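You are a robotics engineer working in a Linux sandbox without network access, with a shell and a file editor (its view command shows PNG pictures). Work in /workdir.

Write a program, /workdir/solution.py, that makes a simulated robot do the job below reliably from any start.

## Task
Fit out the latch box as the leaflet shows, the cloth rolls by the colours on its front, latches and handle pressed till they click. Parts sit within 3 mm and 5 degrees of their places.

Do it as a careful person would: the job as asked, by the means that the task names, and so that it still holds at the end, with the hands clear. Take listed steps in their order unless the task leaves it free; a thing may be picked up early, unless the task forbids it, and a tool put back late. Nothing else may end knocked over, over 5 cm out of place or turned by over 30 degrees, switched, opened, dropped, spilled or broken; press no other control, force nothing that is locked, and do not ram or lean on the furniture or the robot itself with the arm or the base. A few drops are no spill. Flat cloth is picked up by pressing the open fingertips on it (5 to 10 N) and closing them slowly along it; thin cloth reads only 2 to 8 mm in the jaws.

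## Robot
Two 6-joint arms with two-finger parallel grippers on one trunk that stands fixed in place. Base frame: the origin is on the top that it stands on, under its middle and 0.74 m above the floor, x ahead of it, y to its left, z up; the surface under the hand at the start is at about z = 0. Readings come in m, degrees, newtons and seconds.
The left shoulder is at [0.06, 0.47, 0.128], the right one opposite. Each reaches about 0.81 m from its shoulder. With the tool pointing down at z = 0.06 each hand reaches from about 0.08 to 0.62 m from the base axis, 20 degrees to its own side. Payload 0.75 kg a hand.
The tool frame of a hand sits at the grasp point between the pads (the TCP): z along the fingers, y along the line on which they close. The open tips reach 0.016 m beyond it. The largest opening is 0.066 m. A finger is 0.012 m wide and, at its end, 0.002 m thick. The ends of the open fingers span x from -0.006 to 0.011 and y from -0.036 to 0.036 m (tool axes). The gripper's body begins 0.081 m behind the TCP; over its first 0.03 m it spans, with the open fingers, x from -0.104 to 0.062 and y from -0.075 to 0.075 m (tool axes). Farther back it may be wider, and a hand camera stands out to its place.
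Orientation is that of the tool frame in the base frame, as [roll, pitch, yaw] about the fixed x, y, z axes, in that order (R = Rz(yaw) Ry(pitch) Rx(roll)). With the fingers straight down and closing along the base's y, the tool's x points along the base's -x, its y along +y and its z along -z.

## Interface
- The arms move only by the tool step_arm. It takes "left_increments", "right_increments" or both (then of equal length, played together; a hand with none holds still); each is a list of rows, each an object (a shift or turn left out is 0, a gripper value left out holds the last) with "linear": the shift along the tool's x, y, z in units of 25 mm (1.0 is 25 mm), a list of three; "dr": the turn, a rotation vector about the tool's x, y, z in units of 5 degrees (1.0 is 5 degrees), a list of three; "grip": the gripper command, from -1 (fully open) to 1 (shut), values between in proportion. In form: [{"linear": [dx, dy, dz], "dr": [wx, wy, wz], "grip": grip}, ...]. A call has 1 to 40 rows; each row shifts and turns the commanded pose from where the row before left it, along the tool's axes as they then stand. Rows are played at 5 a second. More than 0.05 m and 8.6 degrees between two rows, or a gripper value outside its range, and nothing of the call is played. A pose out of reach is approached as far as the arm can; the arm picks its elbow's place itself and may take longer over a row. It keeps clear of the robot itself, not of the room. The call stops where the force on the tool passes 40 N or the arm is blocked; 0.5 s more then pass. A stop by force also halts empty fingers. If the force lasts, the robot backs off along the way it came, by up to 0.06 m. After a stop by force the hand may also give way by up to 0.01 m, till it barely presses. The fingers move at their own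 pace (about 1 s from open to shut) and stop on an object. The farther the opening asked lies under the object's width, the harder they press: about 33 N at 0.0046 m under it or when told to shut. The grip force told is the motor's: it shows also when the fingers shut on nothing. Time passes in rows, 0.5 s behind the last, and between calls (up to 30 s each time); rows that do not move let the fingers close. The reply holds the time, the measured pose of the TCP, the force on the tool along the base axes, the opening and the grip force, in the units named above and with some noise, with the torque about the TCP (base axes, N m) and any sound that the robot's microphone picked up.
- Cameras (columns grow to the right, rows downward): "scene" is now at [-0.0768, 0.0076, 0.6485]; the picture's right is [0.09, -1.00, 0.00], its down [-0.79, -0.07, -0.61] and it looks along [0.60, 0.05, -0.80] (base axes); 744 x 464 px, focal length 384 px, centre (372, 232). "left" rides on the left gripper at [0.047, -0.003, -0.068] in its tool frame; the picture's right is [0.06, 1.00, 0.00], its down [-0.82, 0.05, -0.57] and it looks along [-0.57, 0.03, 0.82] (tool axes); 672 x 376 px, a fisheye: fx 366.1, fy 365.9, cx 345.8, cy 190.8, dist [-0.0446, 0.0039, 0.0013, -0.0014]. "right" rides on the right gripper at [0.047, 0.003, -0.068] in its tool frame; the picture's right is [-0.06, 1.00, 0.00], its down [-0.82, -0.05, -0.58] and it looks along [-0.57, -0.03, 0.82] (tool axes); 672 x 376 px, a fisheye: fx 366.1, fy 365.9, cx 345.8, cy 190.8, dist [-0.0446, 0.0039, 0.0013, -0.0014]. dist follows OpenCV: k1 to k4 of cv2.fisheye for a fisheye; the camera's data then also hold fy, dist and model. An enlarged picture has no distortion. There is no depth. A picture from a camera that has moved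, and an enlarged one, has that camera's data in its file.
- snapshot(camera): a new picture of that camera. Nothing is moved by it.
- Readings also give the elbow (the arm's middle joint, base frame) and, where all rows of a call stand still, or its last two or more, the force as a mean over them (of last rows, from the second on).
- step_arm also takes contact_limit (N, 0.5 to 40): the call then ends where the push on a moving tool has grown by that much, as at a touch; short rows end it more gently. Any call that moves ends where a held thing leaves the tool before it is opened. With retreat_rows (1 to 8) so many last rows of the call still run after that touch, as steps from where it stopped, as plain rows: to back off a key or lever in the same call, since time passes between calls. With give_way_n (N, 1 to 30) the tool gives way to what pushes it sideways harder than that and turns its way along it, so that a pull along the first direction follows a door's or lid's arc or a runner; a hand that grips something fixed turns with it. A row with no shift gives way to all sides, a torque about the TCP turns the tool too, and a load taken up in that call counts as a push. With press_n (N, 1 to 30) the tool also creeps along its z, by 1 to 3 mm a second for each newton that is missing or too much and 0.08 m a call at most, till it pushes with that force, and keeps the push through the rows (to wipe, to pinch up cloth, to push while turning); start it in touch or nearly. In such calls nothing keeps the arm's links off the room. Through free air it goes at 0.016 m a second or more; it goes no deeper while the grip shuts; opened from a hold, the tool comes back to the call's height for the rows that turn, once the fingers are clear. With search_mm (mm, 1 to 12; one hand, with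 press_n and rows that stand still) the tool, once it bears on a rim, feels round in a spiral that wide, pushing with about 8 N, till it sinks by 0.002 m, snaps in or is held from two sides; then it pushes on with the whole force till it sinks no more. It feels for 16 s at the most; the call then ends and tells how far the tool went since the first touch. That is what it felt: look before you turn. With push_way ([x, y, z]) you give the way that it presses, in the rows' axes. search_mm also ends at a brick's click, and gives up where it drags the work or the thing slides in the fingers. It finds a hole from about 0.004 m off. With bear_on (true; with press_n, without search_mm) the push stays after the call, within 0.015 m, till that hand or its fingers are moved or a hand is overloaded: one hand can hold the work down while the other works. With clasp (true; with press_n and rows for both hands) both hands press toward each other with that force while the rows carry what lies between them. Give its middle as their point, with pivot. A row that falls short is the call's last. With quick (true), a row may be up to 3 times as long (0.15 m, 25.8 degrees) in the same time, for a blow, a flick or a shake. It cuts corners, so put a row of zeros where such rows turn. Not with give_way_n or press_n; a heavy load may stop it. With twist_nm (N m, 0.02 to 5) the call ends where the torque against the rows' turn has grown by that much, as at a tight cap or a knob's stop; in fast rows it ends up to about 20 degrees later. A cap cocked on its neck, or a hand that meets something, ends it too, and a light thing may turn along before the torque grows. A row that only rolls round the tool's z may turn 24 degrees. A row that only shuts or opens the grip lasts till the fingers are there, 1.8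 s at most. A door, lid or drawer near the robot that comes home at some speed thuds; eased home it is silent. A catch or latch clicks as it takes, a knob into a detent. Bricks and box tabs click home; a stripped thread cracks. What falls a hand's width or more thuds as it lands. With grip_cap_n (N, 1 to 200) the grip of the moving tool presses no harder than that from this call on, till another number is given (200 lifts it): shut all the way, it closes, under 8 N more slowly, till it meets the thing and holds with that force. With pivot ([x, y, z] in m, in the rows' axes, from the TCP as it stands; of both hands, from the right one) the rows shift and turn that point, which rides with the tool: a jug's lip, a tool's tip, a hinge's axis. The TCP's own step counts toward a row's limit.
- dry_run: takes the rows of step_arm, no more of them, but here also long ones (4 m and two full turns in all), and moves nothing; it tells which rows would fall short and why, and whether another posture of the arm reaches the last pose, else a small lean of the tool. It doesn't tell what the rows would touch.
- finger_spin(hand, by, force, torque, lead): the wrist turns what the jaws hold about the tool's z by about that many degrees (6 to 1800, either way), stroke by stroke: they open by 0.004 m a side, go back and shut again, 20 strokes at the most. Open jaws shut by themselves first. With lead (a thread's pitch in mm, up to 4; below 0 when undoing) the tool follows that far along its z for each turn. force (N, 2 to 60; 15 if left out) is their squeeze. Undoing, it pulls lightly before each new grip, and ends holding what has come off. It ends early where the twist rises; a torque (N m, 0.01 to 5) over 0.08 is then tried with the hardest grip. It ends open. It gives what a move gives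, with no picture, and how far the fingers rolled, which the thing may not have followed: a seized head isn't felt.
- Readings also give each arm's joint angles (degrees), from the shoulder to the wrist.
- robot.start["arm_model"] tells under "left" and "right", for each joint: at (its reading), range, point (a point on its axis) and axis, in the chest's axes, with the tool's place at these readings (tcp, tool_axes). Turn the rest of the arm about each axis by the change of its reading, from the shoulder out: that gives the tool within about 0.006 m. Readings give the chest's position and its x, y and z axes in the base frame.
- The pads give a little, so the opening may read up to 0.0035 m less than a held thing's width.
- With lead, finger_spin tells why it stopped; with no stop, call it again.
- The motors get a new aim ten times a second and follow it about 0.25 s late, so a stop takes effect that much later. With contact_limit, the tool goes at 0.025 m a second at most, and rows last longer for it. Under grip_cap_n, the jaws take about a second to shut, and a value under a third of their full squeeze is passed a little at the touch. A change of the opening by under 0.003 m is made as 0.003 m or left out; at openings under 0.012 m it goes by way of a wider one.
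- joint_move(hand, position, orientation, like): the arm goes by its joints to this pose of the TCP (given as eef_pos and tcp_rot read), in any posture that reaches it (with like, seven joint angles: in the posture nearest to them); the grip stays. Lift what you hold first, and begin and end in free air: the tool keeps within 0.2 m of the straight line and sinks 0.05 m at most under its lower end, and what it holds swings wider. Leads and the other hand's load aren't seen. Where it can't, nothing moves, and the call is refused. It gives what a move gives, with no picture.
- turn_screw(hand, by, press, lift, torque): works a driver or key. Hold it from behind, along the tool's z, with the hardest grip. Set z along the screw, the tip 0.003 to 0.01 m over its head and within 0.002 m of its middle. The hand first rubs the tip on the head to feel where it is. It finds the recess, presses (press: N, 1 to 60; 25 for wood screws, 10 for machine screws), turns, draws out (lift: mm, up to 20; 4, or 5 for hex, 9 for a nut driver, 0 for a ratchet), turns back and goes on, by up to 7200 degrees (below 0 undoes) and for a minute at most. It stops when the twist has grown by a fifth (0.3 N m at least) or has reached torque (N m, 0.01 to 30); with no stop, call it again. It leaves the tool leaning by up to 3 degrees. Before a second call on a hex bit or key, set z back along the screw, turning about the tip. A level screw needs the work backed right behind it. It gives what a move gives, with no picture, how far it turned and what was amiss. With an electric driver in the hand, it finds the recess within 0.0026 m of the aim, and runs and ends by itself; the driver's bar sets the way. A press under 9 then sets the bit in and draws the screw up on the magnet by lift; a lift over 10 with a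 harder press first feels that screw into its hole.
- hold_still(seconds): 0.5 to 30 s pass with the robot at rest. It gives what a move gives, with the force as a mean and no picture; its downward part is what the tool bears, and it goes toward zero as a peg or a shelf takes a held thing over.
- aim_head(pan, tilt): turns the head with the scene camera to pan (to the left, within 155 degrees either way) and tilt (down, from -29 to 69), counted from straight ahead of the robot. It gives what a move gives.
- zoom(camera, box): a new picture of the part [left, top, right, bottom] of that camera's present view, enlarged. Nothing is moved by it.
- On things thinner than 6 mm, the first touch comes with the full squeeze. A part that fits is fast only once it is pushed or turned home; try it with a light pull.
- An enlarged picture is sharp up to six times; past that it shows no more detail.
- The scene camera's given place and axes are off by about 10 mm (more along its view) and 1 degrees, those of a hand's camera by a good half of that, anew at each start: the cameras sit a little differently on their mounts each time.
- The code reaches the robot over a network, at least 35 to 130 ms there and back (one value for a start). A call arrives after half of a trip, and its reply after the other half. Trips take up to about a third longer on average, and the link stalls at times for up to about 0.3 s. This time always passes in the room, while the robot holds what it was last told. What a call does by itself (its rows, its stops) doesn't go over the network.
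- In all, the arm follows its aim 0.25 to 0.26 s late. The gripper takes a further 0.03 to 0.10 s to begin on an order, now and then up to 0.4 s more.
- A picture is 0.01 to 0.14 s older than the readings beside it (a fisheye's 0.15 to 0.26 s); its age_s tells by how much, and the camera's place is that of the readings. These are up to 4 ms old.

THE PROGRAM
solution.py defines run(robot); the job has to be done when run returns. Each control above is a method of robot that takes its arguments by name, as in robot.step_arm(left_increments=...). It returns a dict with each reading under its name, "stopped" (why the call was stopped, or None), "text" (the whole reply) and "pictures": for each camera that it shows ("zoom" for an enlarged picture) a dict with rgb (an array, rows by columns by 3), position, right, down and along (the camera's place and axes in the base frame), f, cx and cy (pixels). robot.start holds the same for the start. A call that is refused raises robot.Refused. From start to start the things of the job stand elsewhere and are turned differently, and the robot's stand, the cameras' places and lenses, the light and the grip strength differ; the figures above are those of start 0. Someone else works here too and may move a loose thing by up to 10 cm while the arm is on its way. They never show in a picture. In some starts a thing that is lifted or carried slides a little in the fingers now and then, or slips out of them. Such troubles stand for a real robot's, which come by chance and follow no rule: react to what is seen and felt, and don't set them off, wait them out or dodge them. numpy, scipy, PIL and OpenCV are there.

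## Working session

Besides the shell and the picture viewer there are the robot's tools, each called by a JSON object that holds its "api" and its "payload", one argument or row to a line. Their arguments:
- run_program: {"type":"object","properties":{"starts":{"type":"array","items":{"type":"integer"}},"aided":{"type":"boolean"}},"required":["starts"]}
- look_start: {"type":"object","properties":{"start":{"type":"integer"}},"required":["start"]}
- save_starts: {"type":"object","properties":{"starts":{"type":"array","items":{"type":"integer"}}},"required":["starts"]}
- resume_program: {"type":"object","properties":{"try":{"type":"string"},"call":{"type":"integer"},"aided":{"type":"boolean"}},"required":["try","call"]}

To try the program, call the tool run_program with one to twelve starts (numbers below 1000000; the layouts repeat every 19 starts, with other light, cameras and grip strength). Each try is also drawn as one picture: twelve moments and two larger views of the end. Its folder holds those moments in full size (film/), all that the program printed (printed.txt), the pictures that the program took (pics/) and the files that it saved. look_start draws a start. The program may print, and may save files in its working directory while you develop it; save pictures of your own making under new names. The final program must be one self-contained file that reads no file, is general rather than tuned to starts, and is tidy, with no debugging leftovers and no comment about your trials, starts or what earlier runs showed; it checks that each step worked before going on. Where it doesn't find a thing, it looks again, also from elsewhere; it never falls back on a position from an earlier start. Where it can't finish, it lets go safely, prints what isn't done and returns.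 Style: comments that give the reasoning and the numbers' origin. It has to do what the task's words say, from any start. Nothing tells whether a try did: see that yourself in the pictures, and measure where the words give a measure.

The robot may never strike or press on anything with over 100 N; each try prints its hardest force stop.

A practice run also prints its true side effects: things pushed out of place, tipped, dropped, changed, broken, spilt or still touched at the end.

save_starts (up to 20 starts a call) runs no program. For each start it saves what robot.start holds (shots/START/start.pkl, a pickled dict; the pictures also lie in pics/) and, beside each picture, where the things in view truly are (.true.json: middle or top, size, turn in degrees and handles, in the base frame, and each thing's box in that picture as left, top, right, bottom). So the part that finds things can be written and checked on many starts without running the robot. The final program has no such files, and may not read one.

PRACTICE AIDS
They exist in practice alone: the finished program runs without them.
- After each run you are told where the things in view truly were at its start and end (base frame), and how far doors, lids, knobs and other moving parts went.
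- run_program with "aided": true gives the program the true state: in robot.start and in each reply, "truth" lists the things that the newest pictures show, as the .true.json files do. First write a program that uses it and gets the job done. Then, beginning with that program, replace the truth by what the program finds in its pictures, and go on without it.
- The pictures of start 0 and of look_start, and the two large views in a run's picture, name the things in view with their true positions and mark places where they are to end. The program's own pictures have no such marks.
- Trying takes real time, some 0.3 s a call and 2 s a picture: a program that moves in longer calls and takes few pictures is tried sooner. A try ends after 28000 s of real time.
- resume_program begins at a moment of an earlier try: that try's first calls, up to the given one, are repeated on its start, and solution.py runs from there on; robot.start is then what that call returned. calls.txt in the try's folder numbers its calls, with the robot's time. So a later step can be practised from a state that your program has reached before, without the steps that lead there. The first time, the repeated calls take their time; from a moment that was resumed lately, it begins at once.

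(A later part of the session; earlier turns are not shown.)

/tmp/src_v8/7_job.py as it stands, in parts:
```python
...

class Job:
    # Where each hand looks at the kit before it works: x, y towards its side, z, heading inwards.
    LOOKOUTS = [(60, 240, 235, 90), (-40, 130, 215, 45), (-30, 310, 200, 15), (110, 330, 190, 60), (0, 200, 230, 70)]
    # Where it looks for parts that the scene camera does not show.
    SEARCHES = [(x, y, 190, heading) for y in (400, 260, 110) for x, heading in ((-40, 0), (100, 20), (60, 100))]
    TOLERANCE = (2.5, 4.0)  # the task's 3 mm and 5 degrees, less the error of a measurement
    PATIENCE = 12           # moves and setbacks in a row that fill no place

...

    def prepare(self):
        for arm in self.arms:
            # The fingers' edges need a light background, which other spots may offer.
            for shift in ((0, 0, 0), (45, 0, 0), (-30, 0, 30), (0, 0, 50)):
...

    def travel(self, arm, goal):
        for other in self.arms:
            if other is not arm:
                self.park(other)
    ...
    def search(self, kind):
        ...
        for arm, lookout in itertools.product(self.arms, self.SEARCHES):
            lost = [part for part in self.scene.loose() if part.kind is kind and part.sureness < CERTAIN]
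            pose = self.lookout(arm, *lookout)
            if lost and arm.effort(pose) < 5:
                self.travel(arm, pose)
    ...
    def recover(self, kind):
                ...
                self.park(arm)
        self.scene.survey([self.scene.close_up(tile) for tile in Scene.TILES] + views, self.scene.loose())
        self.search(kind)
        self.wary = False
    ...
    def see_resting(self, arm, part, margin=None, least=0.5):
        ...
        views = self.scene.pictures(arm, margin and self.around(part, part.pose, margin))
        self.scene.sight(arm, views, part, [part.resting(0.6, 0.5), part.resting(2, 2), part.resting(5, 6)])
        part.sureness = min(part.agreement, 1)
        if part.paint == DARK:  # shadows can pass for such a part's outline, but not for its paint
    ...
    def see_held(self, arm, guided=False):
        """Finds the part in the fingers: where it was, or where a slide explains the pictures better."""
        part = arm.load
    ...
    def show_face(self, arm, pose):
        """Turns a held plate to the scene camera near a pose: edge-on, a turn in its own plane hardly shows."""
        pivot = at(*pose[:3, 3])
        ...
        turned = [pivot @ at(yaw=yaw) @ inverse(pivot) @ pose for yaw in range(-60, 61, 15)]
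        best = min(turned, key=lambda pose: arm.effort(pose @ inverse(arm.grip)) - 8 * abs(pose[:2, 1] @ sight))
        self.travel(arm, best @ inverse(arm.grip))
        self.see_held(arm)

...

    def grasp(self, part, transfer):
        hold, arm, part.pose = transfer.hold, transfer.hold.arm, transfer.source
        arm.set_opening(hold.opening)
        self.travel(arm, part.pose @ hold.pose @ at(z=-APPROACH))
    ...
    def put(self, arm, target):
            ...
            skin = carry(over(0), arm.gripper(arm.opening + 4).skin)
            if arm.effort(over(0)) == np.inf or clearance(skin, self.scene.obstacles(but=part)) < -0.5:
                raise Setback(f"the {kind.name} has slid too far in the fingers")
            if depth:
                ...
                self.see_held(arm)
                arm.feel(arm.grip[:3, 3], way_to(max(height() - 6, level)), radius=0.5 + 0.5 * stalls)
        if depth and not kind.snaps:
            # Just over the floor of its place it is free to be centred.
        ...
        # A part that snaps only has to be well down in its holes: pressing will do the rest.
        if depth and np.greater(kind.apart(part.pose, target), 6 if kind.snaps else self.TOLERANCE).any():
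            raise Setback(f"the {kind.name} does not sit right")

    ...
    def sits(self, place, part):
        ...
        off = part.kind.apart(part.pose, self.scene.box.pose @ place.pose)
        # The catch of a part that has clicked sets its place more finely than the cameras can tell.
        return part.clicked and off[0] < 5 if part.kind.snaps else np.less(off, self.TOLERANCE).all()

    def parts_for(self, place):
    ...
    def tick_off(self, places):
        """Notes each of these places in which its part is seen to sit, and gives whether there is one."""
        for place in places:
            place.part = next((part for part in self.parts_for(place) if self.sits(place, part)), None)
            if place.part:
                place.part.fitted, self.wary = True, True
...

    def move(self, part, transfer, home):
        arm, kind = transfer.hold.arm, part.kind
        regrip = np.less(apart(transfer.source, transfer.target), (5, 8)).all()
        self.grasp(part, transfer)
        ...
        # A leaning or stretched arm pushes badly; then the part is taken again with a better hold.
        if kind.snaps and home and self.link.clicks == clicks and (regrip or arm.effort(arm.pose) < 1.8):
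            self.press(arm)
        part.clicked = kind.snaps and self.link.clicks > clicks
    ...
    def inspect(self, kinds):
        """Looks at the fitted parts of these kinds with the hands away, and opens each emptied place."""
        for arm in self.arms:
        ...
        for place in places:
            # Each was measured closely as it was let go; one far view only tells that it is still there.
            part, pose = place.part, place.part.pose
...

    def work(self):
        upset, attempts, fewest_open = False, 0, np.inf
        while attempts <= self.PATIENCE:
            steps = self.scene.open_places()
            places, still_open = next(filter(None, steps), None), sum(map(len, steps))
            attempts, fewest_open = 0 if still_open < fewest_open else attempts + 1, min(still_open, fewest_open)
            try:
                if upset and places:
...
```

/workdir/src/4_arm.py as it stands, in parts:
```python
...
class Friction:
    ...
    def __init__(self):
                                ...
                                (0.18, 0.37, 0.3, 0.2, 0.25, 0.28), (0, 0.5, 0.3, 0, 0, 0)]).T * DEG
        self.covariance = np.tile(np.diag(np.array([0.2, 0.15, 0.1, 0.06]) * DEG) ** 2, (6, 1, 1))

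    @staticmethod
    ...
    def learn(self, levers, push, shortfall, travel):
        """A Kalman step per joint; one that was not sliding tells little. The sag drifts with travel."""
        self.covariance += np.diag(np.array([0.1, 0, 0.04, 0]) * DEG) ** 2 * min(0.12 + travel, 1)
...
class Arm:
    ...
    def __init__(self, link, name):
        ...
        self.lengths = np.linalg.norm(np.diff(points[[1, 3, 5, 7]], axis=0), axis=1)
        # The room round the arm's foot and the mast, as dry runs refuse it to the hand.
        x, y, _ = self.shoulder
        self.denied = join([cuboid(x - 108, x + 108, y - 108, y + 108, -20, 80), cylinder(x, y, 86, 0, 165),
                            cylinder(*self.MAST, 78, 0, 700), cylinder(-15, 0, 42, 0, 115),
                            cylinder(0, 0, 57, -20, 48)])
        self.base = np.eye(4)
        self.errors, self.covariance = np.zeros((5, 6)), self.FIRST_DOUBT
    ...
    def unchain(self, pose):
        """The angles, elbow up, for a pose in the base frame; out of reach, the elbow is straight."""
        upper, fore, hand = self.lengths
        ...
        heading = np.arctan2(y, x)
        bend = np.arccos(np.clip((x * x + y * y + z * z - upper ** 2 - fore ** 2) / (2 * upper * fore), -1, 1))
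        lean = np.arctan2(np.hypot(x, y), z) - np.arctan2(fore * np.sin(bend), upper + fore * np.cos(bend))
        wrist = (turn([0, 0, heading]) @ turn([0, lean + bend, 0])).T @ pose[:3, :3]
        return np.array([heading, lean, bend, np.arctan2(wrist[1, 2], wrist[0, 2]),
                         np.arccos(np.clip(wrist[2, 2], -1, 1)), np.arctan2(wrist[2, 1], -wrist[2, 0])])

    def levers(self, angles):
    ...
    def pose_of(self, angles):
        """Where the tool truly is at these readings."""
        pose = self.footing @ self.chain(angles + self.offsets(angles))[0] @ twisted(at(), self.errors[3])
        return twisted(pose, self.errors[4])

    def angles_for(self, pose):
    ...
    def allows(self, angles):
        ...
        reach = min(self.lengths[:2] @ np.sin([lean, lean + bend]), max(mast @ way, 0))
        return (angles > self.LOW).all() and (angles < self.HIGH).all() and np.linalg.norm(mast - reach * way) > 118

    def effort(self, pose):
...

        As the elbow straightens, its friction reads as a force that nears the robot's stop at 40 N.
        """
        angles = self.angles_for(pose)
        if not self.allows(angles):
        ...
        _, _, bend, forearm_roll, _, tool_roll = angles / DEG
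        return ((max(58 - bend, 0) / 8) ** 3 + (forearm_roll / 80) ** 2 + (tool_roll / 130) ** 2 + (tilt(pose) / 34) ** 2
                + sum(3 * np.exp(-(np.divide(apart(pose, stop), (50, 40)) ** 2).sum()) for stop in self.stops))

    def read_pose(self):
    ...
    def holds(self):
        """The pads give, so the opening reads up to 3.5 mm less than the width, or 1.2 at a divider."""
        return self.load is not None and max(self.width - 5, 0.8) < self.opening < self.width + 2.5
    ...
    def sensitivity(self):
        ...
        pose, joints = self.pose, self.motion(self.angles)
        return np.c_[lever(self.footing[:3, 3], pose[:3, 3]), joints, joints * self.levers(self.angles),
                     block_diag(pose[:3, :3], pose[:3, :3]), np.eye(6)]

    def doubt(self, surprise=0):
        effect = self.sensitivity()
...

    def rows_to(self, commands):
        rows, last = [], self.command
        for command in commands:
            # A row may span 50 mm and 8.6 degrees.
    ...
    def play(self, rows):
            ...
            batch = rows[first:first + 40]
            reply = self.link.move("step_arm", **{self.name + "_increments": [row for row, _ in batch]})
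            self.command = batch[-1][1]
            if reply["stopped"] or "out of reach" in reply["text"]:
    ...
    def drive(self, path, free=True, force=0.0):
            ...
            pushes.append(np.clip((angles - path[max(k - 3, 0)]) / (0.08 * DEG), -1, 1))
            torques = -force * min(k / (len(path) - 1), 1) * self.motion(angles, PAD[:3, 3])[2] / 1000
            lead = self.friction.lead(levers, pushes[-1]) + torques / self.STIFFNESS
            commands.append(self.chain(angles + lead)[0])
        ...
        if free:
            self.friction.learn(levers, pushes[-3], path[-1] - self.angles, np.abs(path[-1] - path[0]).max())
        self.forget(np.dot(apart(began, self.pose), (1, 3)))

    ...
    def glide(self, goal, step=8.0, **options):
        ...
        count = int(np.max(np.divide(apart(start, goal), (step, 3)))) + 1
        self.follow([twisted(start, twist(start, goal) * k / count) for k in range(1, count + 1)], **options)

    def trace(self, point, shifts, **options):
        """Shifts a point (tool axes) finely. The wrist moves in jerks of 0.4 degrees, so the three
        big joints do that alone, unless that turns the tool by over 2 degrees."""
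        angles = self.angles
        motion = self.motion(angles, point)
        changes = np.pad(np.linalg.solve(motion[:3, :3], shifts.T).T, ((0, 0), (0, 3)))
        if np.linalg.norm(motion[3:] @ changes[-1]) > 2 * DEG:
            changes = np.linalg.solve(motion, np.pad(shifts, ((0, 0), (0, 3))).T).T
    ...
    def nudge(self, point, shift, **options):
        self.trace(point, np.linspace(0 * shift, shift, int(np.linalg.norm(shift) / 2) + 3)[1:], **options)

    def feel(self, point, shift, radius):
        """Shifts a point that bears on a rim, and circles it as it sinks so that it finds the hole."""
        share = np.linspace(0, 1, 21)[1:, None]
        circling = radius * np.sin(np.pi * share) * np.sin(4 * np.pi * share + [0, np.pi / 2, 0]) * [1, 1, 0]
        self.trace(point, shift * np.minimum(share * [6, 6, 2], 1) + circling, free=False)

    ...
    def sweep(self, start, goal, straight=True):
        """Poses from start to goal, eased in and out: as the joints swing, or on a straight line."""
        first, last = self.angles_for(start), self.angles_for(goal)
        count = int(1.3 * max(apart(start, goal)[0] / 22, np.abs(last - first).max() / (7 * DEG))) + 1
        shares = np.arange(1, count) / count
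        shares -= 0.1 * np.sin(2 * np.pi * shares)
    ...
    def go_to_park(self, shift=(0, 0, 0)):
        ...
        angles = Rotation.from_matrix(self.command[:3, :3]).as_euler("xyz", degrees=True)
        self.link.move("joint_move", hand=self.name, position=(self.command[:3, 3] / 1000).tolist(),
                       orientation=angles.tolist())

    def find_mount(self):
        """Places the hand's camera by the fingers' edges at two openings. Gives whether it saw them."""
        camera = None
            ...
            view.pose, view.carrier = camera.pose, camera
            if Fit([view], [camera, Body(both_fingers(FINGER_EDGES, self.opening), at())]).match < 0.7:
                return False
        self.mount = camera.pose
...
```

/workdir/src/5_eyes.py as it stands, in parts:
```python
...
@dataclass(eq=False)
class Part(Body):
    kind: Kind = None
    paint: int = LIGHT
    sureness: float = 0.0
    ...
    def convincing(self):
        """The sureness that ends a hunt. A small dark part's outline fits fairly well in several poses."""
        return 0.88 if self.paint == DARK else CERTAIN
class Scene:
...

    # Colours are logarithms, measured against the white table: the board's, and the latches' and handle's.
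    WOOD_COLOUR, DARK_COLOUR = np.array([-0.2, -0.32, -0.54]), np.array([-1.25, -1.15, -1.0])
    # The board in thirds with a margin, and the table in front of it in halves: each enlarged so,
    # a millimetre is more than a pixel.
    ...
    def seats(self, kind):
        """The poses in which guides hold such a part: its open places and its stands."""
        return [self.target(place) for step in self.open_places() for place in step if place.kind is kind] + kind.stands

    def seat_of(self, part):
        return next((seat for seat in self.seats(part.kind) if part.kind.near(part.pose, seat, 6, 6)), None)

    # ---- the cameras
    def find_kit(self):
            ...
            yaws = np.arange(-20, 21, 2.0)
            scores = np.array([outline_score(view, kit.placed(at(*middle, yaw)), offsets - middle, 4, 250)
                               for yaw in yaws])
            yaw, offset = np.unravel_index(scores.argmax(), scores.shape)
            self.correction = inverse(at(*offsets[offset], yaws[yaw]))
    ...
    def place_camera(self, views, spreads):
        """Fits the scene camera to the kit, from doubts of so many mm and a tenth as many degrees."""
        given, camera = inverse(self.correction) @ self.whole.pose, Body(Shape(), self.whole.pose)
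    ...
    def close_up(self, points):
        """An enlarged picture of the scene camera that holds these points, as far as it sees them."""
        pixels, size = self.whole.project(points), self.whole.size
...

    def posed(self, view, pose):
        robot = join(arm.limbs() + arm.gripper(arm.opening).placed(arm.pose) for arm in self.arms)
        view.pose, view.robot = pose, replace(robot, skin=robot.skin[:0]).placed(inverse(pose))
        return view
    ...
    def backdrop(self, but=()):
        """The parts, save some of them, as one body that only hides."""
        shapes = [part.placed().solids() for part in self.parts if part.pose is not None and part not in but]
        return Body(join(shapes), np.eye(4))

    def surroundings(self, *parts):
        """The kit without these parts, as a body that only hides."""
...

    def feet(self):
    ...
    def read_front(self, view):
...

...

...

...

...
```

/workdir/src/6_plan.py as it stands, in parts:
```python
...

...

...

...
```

```bash
cd /workdir && python - <<'E'
exec(open('/workdir/tools/ed.py').read())
# arm
sub(A,'''        self.covariance = np.tile(np.diag(np.array([0.2, 0.15, 0.1, 0.06]) * DEG) ** 2, (6, 1, 1))
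''','''        self.covariance = np.tile(np.diag(np.array([0.2, 0.15, 0.1, 0.06]) * DEG) ** 2, (6, 1, 1))
''')
sub(A,'''        """A Kalman step per joint; one that was not sliding tells little. The sag drifts with travel."""''',
'''        """A Kalman step per joint. One that was not sliding tells little, and the sag drifts."""''')
sub(A,'''        # The room round the arm's foot and the mast, as dry runs refuse it to the hand.
        x, y, _ = self.shoulder
        self.denied = join([cuboid(x - 108, x + 108, y - 108, y + 108, -20, 80), cylinder(x, y, 86, 0, 165),
                            cylinder(*self.MAST, 78, 0, 700), cylinder(-15, 0, 42, 0, 115),
                            cylinder(0, 0, 57, -20, 48)])
''','''        # The robot keeps the hand out of this room round the arm's foot and round the mast; the
        # sizes are those at which its dry_run control begins to refuse a pose.
        x, y, _ = self.shoulder
        self.denied = join([cuboid(x - 108, x + 108, y - 108, y + 108, -20, 80),
                            cylinder(x, y, 86, 0, 165), cylinder(*self.MAST, 78, 0, 700),
                            cylinder(-15, 0, 42, 0, 115), cylinder(0, 0, 57, -20, 48)])
''')
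sub(A,'''        """The angles, elbow up, for a pose in the base frame; out of reach, the elbow is straight."""''',
'''        """The angles, elbow up, for a pose in the base frame; out of reach, the elbow is straight."""'''.replace('; out of reach, the elbow is straight','; out of reach, it is stretched'))
sub(A,'''        bend = np.arccos(np.clip((x * x + y * y + z * z - upper ** 2 - fore ** 2) / (2 * upper * fore), -1, 1))
        lean = np.arctan2(np.hypot(x, y), z) - np.arctan2(fore * np.sin(bend), upper + fore * np.cos(bend))
        wrist = (turn([0, 0, heading]) @ turn([0, lean + bend, 0])).T @ pose[:3, :3]
        return np.array([heading, lean, bend, np.arctan2(wrist[1, 2], wrist[0, 2]),
                         np.arccos(np.clip(wrist[2, 2], -1, 1)), np.arctan2(wrist[2, 1], -wrist[2, 0])])
''','''        cosine = (x * x + y * y + z * z - upper ** 2 - fore ** 2) / (2 * upper * fore)
        bend = np.arccos(np.clip(cosine, -1, 1))
        lean = (np.arctan2(np.hypot(x, y), z)
                - np.arctan2(fore * np.sin(bend), upper + fore * np.cos(bend)))
        wrist = (turn([0, 0, heading]) @ turn([0, lean + bend, 0])).T @ pose[:3, :3]
        return np.array([heading, lean, bend,
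                         np.arctan2(wrist[1, 2], wrist[0, 2]),
                         np.arccos(np.clip(wrist[2, 2], -1, 1)),
                         np.arctan2(wrist[2, 1], -wrist[2, 0])])
''')
sub(A,'''        pose = self.footing @ self.chain(angles + self.offsets(angles))[0] @ twisted(at(), self.errors[3])
        return twisted(pose, self.errors[4])
''','''        pose = self.footing @ self.chain(angles + self.offsets(angles))[0]
        return twisted(pose @ twisted(at(), self.errors[3]), self.errors[4])
''')
sub(A,'''        return (angles > self.LOW).all() and (angles < self.HIGH).all() and np.linalg.norm(mast - reach * way) > 118
''','''        in_range = (angles > self.LOW).all() and (angles < self.HIGH).all()
        return in_range and np.linalg.norm(mast - reach * way) > 118
''')
sub(A,'''        As the elbow straightens, its friction reads as a force that nears the robot's stop at 40 N.
''','''        As the elbow straightens, its friction reads as a force that nears the robot's stop at
        40 N, and gets there at a bend of about 35 degrees.
''')
sub(A,'''        return ((max(58 - bend, 0) / 8) ** 3 + (forearm_roll / 80) ** 2 + (tool_roll / 130) ** 2 + (tilt(pose) / 34) ** 2
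                + sum(3 * np.exp(-(np.divide(apart(pose, stop), (50, 40)) ** 2).sum()) for stop in self.stops))
''','''        to_stops = [np.divide(apart(pose, stop), (50, 40)) for stop in self.stops]
        return ((max(58 - bend, 0) / 8) ** 3 + (forearm_roll / 80) ** 2 + (tool_roll / 130) ** 2
                + (tilt(pose) / 34) ** 2 + sum(3 * np.exp(-way @ way) for way in to_stops))
''')
sub(A,'''        """The pads give, so the opening reads up to 3.5 mm less than the width, or 1.2 at a divider."""''',
'''        """The pads give, so the opening reads up to 3.5 mm under the width; a divider reads 1.2."""''')
sub(A,'''        return np.c_[lever(self.footing[:3, 3], pose[:3, 3]), joints, joints * self.levers(self.angles),
                     block_diag(pose[:3, :3], pose[:3, :3]), np.eye(6)]
''','''        return np.c_[lever(self.footing[:3, 3], pose[:3, 3]), joints,
                     joints * self.levers(self.angles), block_diag(pose[:3, :3], pose[:3, :3]),
                     np.eye(6)]
''')
sub(A,'''    def rows_to(self, commands):
''','''    def rows_to(self, commands):
        """The rows of step_arm that lead through these commanded poses, each with its end pose."""
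''')
sub(A,'''            reply = self.link.move("step_arm", **{self.name + "_increments": [row for row, _ in batch]})
''','''            increments = {self.name + "_increments": [row for row, _ in batch]}
            reply = self.link.move("step_arm", **increments)
''')
sub(A,'''            torques = -force * min(k / (len(path) - 1), 1) * self.motion(angles, PAD[:3, 3])[2] / 1000
''','''            share = min(k / (len(path) - 1), 1)
            torques = -force * share * self.motion(angles, PAD[:3, 3])[2] / 1000
''')
sub(A,'''            self.friction.learn(levers, pushes[-3], path[-1] - self.angles, np.abs(path[-1] - path[0]).max())
''','''            travel = np.abs(path[-1] - path[0]).max()
            self.friction.learn(levers, pushes[-3], path[-1] - self.angles, travel)
''')
sub(A,'''        self.follow([twisted(start, twist(start, goal) * k / count) for k in range(1, count + 1)], **options)
''','''        by = twist(start, goal)
        self.follow([twisted(start, by * k / count) for k in range(1, count + 1)], **options)
''')
sub(A,'''        """Shifts a point (tool axes) finely. The wrist moves in jerks of 0.4 degrees, so the three
        big joints do that alone, unless that turns the tool by over 2 degrees."""
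''','''        """Shifts a point (tool axes) finely.

        The wrist moves in jerks of 0.4 degrees, so the three big joints do it alone, unless that
        turns the tool by over 2 degrees.
        """
''')
sub(A,'''        self.trace(point, np.linspace(0 * shift, shift, int(np.linalg.norm(shift) / 2) + 3)[1:], **options)
''','''        count = int(np.linalg.norm(shift) / 2) + 3
        self.trace(point, np.linspace(0 * shift, shift, count)[1:], **options)
''')
sub(A,'''        """Shifts a point that bears on a rim, and circles it as it sinks so that it finds the hole."""''',
'''        """Shifts a point that bears on a rim, circling as it sinks so that it finds the hole."""''')
sub(A,'''        circling = radius * np.sin(np.pi * share) * np.sin(4 * np.pi * share + [0, np.pi / 2, 0]) * [1, 1, 0]
''','''        two_rounds = np.sin(4 * np.pi * share + [0, np.pi / 2, 0]) * [1, 1, 0]
        circling = radius * np.sin(np.pi * share) * two_rounds
''')
sub(A,'''        """Poses from start to goal, eased in and out: as the joints swing, or on a straight line."""''',
'''        """Poses from start to goal, eased in and out: on a line, or as the joints swing."""''')
sub(A,'''        count = int(1.3 * max(apart(start, goal)[0] / 22, np.abs(last - first).max() / (7 * DEG))) + 1
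''','''        # At most 22 mm and 7 degrees a row, which the easing speeds up by a further quarter.
        rows = max(apart(start, goal)[0] / 22, np.abs(last - first).max() / (7 * DEG))
        count = int(1.3 * rows) + 1
''')
sub(A,'''        self.link.move("joint_move", hand=self.name, position=(self.command[:3, 3] / 1000).tolist(),
                       orientation=angles.tolist())
''','''        self.link.move("joint_move", hand=self.name, orientation=angles.tolist(),
                       position=(self.command[:3, 3] / 1000).tolist())
''')
sub(A,'''        """Places the hand's camera by the fingers' edges at two openings. Gives whether it saw them."""''',
'''        """Places the hand's camera by the fingers' edges at two openings, if it sees them."""''')
sub(A,'''            if Fit([view], [camera, Body(both_fingers(FINGER_EDGES, self.opening), at())]).match < 0.7:
''','''            fingers = Body(both_fingers(FINGER_EDGES, self.opening), at())
            if Fit([view], [camera, fingers]).match < 0.7:
''')
# eyes
sub(Y,'''class Part(Body):
''','''class Part(Body):
    """One thing of the kit. Its pose is None while it is lost."""
''')
sub(Y,'''        """The sureness that ends a hunt. A small dark part's outline fits fairly well in several poses."""''',
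'''        """The sureness that ends a hunt. A small dark part fits fairly well in several poses."""''')
sub(Y,'''    # Colours are logarithms, measured against the white table: the board's, and the latches' and handle's.
    WOOD_COLOUR, DARK_COLOUR = np.array([-0.2, -0.32, -0.54]), np.array([-1.25, -1.15, -1.0])
''','''    # Colours are logarithms, measured against the white table.
    WOOD_COLOUR = np.array([-0.2, -0.32, -0.54])   # the board
    DARK_COLOUR = np.array([-1.25, -1.15, -1.0])   # the latches and the handle
''')
sub(Y,'''        return [self.target(place) for step in self.open_places() for place in step if place.kind is kind] + kind.stands
''','''        places = [place for step in self.open_places() for place in step if place.kind is kind]
        return [self.target(place) for place in places] + kind.stands
''')
sub(Y,'''        return next((seat for seat in self.seats(part.kind) if part.kind.near(part.pose, seat, 6, 6)), None)
''','''        seats = self.seats(part.kind)
        return next((seat for seat in seats if part.kind.near(part.pose, seat, 6, 6)), None)
''')
sub(Y,'''            scores = np.array([outline_score(view, kit.placed(at(*middle, yaw)), offsets - middle, 4, 250)
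                               for yaw in yaws])
''','''            shapes = (kit.placed(at(*middle, yaw)) for yaw in yaws)
            scores = np.array([outline_score(view, s, offsets - middle, 4, 250) for s in shapes])
''')
sub(Y,'"""Fits the scene camera to the kit, from doubts of so many mm and a tenth as many degrees."""','"""Fits the scene camera to the kit, from doubts of so many mm and tenths of a degree."""')
sub(Y,'"""An enlarged picture of the scene camera that holds these points, as far as it sees them."""','"""An enlarged picture of the scene camera with these points, as far as it sees them."""')
sub(Y,'''    def posed(self, view, pose):
''','''    def posed(self, view, pose):
        """The view at its camera's true pose, and knowing what the robot hides in it."""
''')
sub(Y,'''        shapes = [part.placed().solids() for part in self.parts if part.pose is not None and part not in but]
''','''        shapes = [part.placed().solids() for part in self.parts
                  if part.pose is not None and part not in but]
''')
sub(Y,'''        return Body(self.backdrop(but=parts).shape + (BOARD + self.box.placed()).solids(), np.eye(4))
''','''        fixed = (BOARD + self.box.placed()).solids()
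        return Body(self.backdrop(but=parts).shape + fixed, np.eye(4))
''')
sub(Y,'''        patches = [np.median(view.colours(grid([-HALF_WIDTH], np.arange(y - 12, y + 13, 3), (48, 51, 54))), 0)
                   for y in COLUMNS]
''','''        spots = [grid([-HALF_WIDTH], np.arange(y - 12, y + 13, 3), (48, 51, 54)) for y in COLUMNS]
        patches = [np.median(view.colours(points), 0) for points in spots]
''')
sub(Y,'''        colour = np.log(cv2.GaussianBlur(view.image, (0, 0), 1) + 5) - self.white(view).astype(np.float32)
''','''        colour = np.log(cv2.GaussianBlur(view.image, (0, 0), 1) + 5)
        colour -= self.white(view).astype(np.float32)
''')
sub(Y,'''            keep[keep] = (self.painted(view, paint_map, DARK, ring) | ~view.shows(view.project(ring))).mean(1) < 0.45
''','''            dark = self.painted(view, paint_map, DARK, ring) | ~view.shows(view.project(ring))
            keep[keep] = dark.mean(1) < 0.45
''')
sub(Y,'''            share = self.painted(view, paint_map, part.paint, places[:, None] + carry(pose, part.kind.spots))
            likely, share = places[share.mean(1) > 0.55], share.mean(1)[share.mean(1) > 0.55]
''','''            spots = places[:, None] + carry(pose, part.kind.spots)
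            share = self.painted(view, paint_map, part.paint, spots).mean(1)
            likely, share = places[share > 0.55], share[share > 0.55]
''')
sub(Y,'"""Notes how sure a part\'s pose is after a fit. Each time that it was not there counts against it."""','"""Notes how sure a part\'s pose is after a fit. Each miss at that pose counts against it."""')
sub(Y,'''        shares = part.agreement, right / max(shown, 3) / 0.7, part.seen / 20
''','''        # Glare and shade may take the paint off 3 spots in 10; under 20 edge points prove little.
        shares = part.agreement, right / max(shown, 3) / 0.7, part.seen / 20
''')
sub(Y,'"""Fits a part at any tilt. Its distance from the camera follows from its touching something."""','"""Fits a part at any tilt. Its distance follows from its having to touch something."""')
sub(Y,'''            ray, skin = unit(part.pose[:3, 3] - views[0].pose[:3, 3]), carry(part.pose, part.shape.skin)
            way = next((way for way in range(-40, 40) if clearance(skin + way * ray, supports, 1) < 0), 0)
            part.pose = at(*way * ray) @ part.pose
''','''            ray = unit(part.pose[:3, 3] - views[0].pose[:3, 3])
            skin = carry(part.pose, part.shape.skin)
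            ways = (way for way in range(-40, 40) if clearance(skin + way * ray, supports, 1) < 0)
            part.pose = at(*next(ways, 0) * ray) @ part.pose
''')
sub(Y,'''        return self.seat_of(part) is not None or clearance(skin, self.surroundings(part).shape, 1) > -1.5
''','''        others = self.surroundings(part).shape
        return self.seat_of(part) is not None or clearance(skin, others, 1) > -1.5
''')
sub(Y,'''                self.hunt(part, self.on_floor(part, [part.kind.rests[rest]], views, maps), views, maps)
        for part in wanted():
            self.hunt(part, self.on_floor(part, part.kind.propped(), views, maps), views, maps, askew=True)
''','''                poses = self.on_floor(part, [part.kind.rests[rest]], views, maps)
                self.hunt(part, poses, views, maps)
        for part in wanted():
            poses = self.on_floor(part, part.kind.propped(), views, maps)
            self.hunt(part, poses, views, maps, askew=True)
''')
sub(Y,'''                 *((ROLL, paint, None) for paint in range(len(COLUMNS)) for _ in ROWS), (LID, LIGHT, LID_STAND),
''','''                 *((ROLL, paint, None) for paint in range(len(COLUMNS)) for _ in ROWS),
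                 (LID, LIGHT, LID_STAND),
''')
sub(Y,'"""Finds a part by the first doubt, or by a wider one if that explains the pictures clearly better."""','"""Finds a part by the first doubt, or by a wider one if that fits clearly better."""')
sub(Y,'''            # A few edges fit somewhere by chance, so the farther it went the more it has to gain.
            if trial.seen > 0.7 * part.seen and trial.match > part.match + 0.07 + 1.5 * strain / trial.seen:
''','''            # A few edges fit somewhere by chance, so the farther it went the more it has to gain.
            gain = 0.07 + 1.5 * strain / max(trial.seen, 1)
            if trial.seen > 0.7 * part.seen and trial.match > part.match + gain:
''')
# plan
sub(P,'''class Hold:
''','''class Hold:
    """A way for one arm to hold a part."""
''')
sub(P,'''class Planner:
''','''class Planner:
    """Chooses the arm, the hold and the way for each part."""

''')
sub(P,'''        """For each of the holds that can meet the part at this pose: its cost and the turned pose."""''','''        """For each hold that can meet the part at this pose: its cost and the turned pose."""''')
sub(P,'''        others = join(other.placed() for other in self.scene.loose() if other is not part and other.pose is not None)
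''','''        others = join(other.placed() for other in self.scene.loose()
                      if other is not part and other.pose is not None)
''')
sub(P,'''    def havens(self, part):
''','''    def havens(self, part):
        """The poses in which the part may be put down on its way."""
''')
sub(P,'''                first.cost += self.RELAY + self.cheapest(self.ways(part, haven, puts, limit), puts).cost
''','''                second = self.cheapest(self.ways(part, haven, puts, limit), puts)
                first.cost += self.RELAY + second.cost
''')
sub(P,'''        for straight, height, shares in grid((True, False), heights, ((0, 1), (0, .7), (.3, 1), (.3, .7))):
''','''        spans = (0, 1), (0, 0.7), (0.3, 1), (0.3, 0.7)
        for straight, height, shares in grid((True, False), heights, spans):
''')
sub(P,'''                if lack >= least_lack or room < min(asked, 2) or min(ways) > 10 and arm.effort(pose) == np.inf:
                    break
''','''                if lack >= least_lack or room < min(asked, 2):
                    break
                if min(ways) > 10 and arm.effort(pose) == np.inf:
                    break
''')
# job
sub(J,'''class Job:
''','''class Job:
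    """Works through the leaflet, and sees each step through before the next."""

''')
sub(J,'''    LOOKOUTS = [(60, 240, 235, 90), (-40, 130, 215, 45), (-30, 310, 200, 15), (110, 330, 190, 60), (0, 200, 230, 70)]
''','''    LOOKOUTS = [(60, 240, 235, 90), (-40, 130, 215, 45), (-30, 310, 200, 15), (110, 330, 190, 60),
                (0, 200, 230, 70)]
''')
sub(J,'''    SEARCHES = [(x, y, 190, heading) for y in (400, 260, 110) for x, heading in ((-40, 0), (100, 20), (60, 100))]
''','''    SEARCHES = [(x, y, 190, heading) for y in (400, 260, 110)
                for x, heading in ((-40, 0), (100, 20), (60, 100))]
''')
sub(J,'''    def prepare(self):
''','''    def prepare(self):
        """Finds the cameras' mounts, the kit, the parts and the arms' errors."""
''')
sub(J,'''    def travel(self, arm, goal):
''','''    def travel(self, arm, goal):
        """Only one hand is over the board at a time."""
''')
sub(J,'''            lost = [part for part in self.scene.loose() if part.kind is kind and part.sureness < CERTAIN]
''','''            lost = [part for part in self.scene.loose()
                    if part.kind is kind and part.sureness < CERTAIN]
''')
sub(J,'''        self.scene.survey([self.scene.close_up(tile) for tile in Scene.TILES] + views, self.scene.loose())
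''','''        tiles = [self.scene.close_up(tile) for tile in Scene.TILES]
        self.scene.survey(tiles + views, self.scene.loose())
''')
sub(J,'''        self.scene.sight(arm, views, part, [part.resting(0.6, 0.5), part.resting(2, 2), part.resting(5, 6)])
''','''        doubts = [part.resting(0.6, 0.5), part.resting(2, 2), part.resting(5, 6)]
        self.scene.sight(arm, views, part, doubts)
''')
sub(J,'"""Finds the part in the fingers: where it was, or where a slide explains the pictures better."""','"""Finds the part in the fingers: where it was, or where it has slid to."""')
sub(J,'''        """Turns a held plate to the scene camera near a pose: edge-on, a turn in its own plane hardly shows."""''',
'''        """Turns a held plate to the scene camera: edge-on, a turn in its own plane hardly shows."""''')
sub(J,'''        best = min(turned, key=lambda pose: arm.effort(pose @ inverse(arm.grip)) - 8 * abs(pose[:2, 1] @ sight))
        self.travel(arm, best @ inverse(arm.grip))
''','''        costs = [arm.effort(p @ inverse(arm.grip)) - 8 * abs(p[:2, 1] @ sight) for p in turned]
        self.travel(arm, turned[np.argmin(costs)] @ inverse(arm.grip))
''')
sub(J,'''    def grasp(self, part, transfer):
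''','''    def grasp(self, part, transfer):
        """Sights the part from above and again between the fingers, and then shuts them."""
''')
sub(J,'''            if arm.effort(over(0)) == np.inf or clearance(skin, self.scene.obstacles(but=part)) < -0.5:
''','''            room = clearance(skin, self.scene.obstacles(but=part))
            if arm.effort(over(0)) == np.inf or room < -0.5:
''')
sub(J,'''                arm.feel(arm.grip[:3, 3], way_to(max(height() - 6, level)), radius=0.5 + 0.5 * stalls)
''','''                shift = way_to(max(height() - 6, level))
                arm.feel(arm.grip[:3, 3], shift, radius=0.5 + 0.5 * stalls)
''')
sub(J,'''        if depth and np.greater(kind.apart(part.pose, target), 6 if kind.snaps else self.TOLERANCE).any():
''','''        tolerance = 6 if kind.snaps else self.TOLERANCE
        if depth and np.greater(kind.apart(part.pose, target), tolerance).any():
''')
sub(J,'''        # The catch of a part that has clicked sets its place more finely than the cameras can tell.
        return part.clicked and off[0] < 5 if part.kind.snaps else np.less(off, self.TOLERANCE).all()
''','''        if part.kind.snaps:  # its catch sets its place more finely than the cameras can tell
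            return part.clicked and off[0] < 5
        return np.less(off, self.TOLERANCE).all()
''')
sub(J,'''        """Notes each of these places in which its part is seen to sit, and gives whether there is one."""
        for place in places:
            place.part = next((part for part in self.parts_for(place) if self.sits(place, part)), None)
''','''        """Notes each of these places in which a part is seen to sit. Gives whether there is one."""
        for place in places:
            sitting = (part for part in self.parts_for(place) if self.sits(place, part))
            place.part = next(sitting, None)
''')
sub(J,'''    def move(self, part, transfer, home):
''','''    def move(self, part, transfer, home):
        """Carries out one transfer; `home` says that it ends in the part's own place."""
''')
sub(J,'''        if kind.snaps and home and self.link.clicks == clicks and (regrip or arm.effort(arm.pose) < 1.8):
''','''        pushes_well = regrip or arm.effort(arm.pose) < 1.8
        if kind.snaps and home and pushes_well and self.link.clicks == clicks:
''')
sub(J,'"""Looks at the fitted parts of these kinds with the hands away, and opens each emptied place."""','"""Looks at the fitted parts of these kinds with the hands away; an emptied place reopens."""')
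sub(J,"            # Each was measured closely as it was let go; one far view only tells that it is still there.","            # Each was measured closely as it was let go; a far view only tells that it is there.")
sub(J,'''    def work(self):
''','''    def work(self):
        """Fills the places in the leaflet's order. After any setback, all is looked over anew."""
''')
sub(J,'''            attempts, fewest_open = 0 if still_open < fewest_open else attempts + 1, min(still_open, fewest_open)
''','''            attempts = 0 if still_open < fewest_open else attempts + 1
            fewest_open = min(still_open, fewest_open)
''')
E
python tools/build.py; awk 'length>100 {print FNR": "$0}' solution.py
```

```text
2228 lines; over 100: 1 over 110: 0 max 101
used once: ['__add__']
2166:         """Looks at the fitted parts of these kinds with the hands away; an emptied place reopens."""
```

```bash
cd /workdir && python - <<'E'
exec(open('/workdir/tools/ed.py').read())
sub(J,'"""Looks at the fitted parts of these kinds with the hands away; an emptied place reopens."""','"""Looks at the fitted parts of these kinds with the hands away, and reopens empty places."""'.replace('and reopens empty places','to reopen empty places'))
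sub(W,"glob.glob('/workdir/src/[0-9]_*.py')","glob.glob(os.environ.get('SRC','/workdir/src')+'/[0-9]_*.py')")
E
cat > /tmp/cmp.py <<'E'
import sys; sys.path.insert(0,'/workdir/dev')
from wrap import *
import hashlib
for k,v in SHARED.items(): print(k,[round(float(np.abs(getattr(v,f)).sum()),4) for f in ('edges','weight','planes','corners','skin')])
job,views,parts=undump('runs/026_start832888/survey007.pkl')
for p in parts: p.sureness=0
job.scene.survey(views,parts)
for p in parts: print(p.kind.name,pp(p.pose),'%.3f'%p.sureness,p.askew)
job.scene.read_front(views[1]); print(job.scene.paints.round(3).tolist())
for f in sorted(glob.glob('runs/026_start509609/sights/*.pkl'))[::14]:
    sc,arm,views,part,doubts,info=undump(f); sc.sight(arm,views,part,doubts); print(f[-7:],pp(part.pose),'%.3f'%part.agreement,arm.errors.sum().round(5))
job,=undump('runs/026_start275343/setback1313.pkl'); sc=job.scene; place=[p for st in sc.open_places() for p in st][0]
for part in job.parts_for(place)[:2]:
    T=job.planner.plan(part,sc.target(place)); print(T.cost, T.hold and pp(T.target))
arm=job.arms[1]; r=job.planner.route(arm,arm.base@arm.parked()); print(len(r),np.sum(r).round(4))
arm.stops=[r[3]]; print(round(arm.effort(r[4]),6))
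rows=[]; arm.play=lambda r: rows.extend(r)
arm.follow(r); arm.feel(np.zeros(3),np.array([1,1,-4.]),1); arm.nudge(np.zeros(3),np.array([1,1,-4.]),force=3); arm.glide(r[2]); print(len(rows),np.sum([x[1] for x in rows]).round(4))
E
(SRC=/tmp/src_v8 python /tmp/cmp.py > /tmp/a.txt 2>&1 &) ; python /tmp/cmp.py > /tmp/b.txt 2>&1; sleep 15; diff /tmp/a.txt /tmp/b.txt && echo same; tail -12 /tmp/b.txt; python tools/build.py
```

```text
same
101.pkl (203.2 310.3 10.0 | -0.0 0.0 -30.0) 0.929 -9.53911
115.pkl (203.1 395.3 10.0 | 0.0 0.0 -15.0) 0.935 -9.23075
129.pkl (-28.0 395.5 10.0 | -0.0 0.0 -45.0) 0.966 -9.84642
143.pkl (59.9 -400.1 11.4 | 0.0 0.0 -0.1) 0.965 2.56086
159.pkl (-148.0 -176.6 8.0 | -90.0 0.0 -0.5) 0.822 2.12189
173.pkl (62.5 -401.0 39.5 | -0.1 -0.4 -0.1) 0.856 2.0027
187.pkl (-1.2 -0.4 115.0 | -1.1 2.6 0.2) 0.914 3.2026
inf None
6.416046538519116 (-1.0 144.2 70.5 | 0.0 0.0 0.1)
48 14695.6021
4.008438
91 31358.4455
2228 lines; over 100: 0 over 110: 0 max 100
used once: ['__add__']
```

```bash
cd /workdir && python tools/build.py && cp solution.py /tmp/solution_028.py && python - <<'E'
import random
r=random.SystemRandom(); L=list(range(19)); r.shuffle(L)
print([(l+19*r.randrange(100,52000)) for l in L]); print(L)
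E
```

```text
2228 lines; over 100: 0 over 110: 0 max 100
used once: ['__add__']
[51297, 261181, 191624, 102952, 314807, 345299, 804194, 572921, 887719, 708535, 743259, 859964, 593904, 688609, 309528, 531063, 912692, 192074, 630937]
[16, 7, 9, 10, 15, 12, 0, 14, 1, 6, 17, 5, 2, 11, 18, 13, 8, 3, 4]
```

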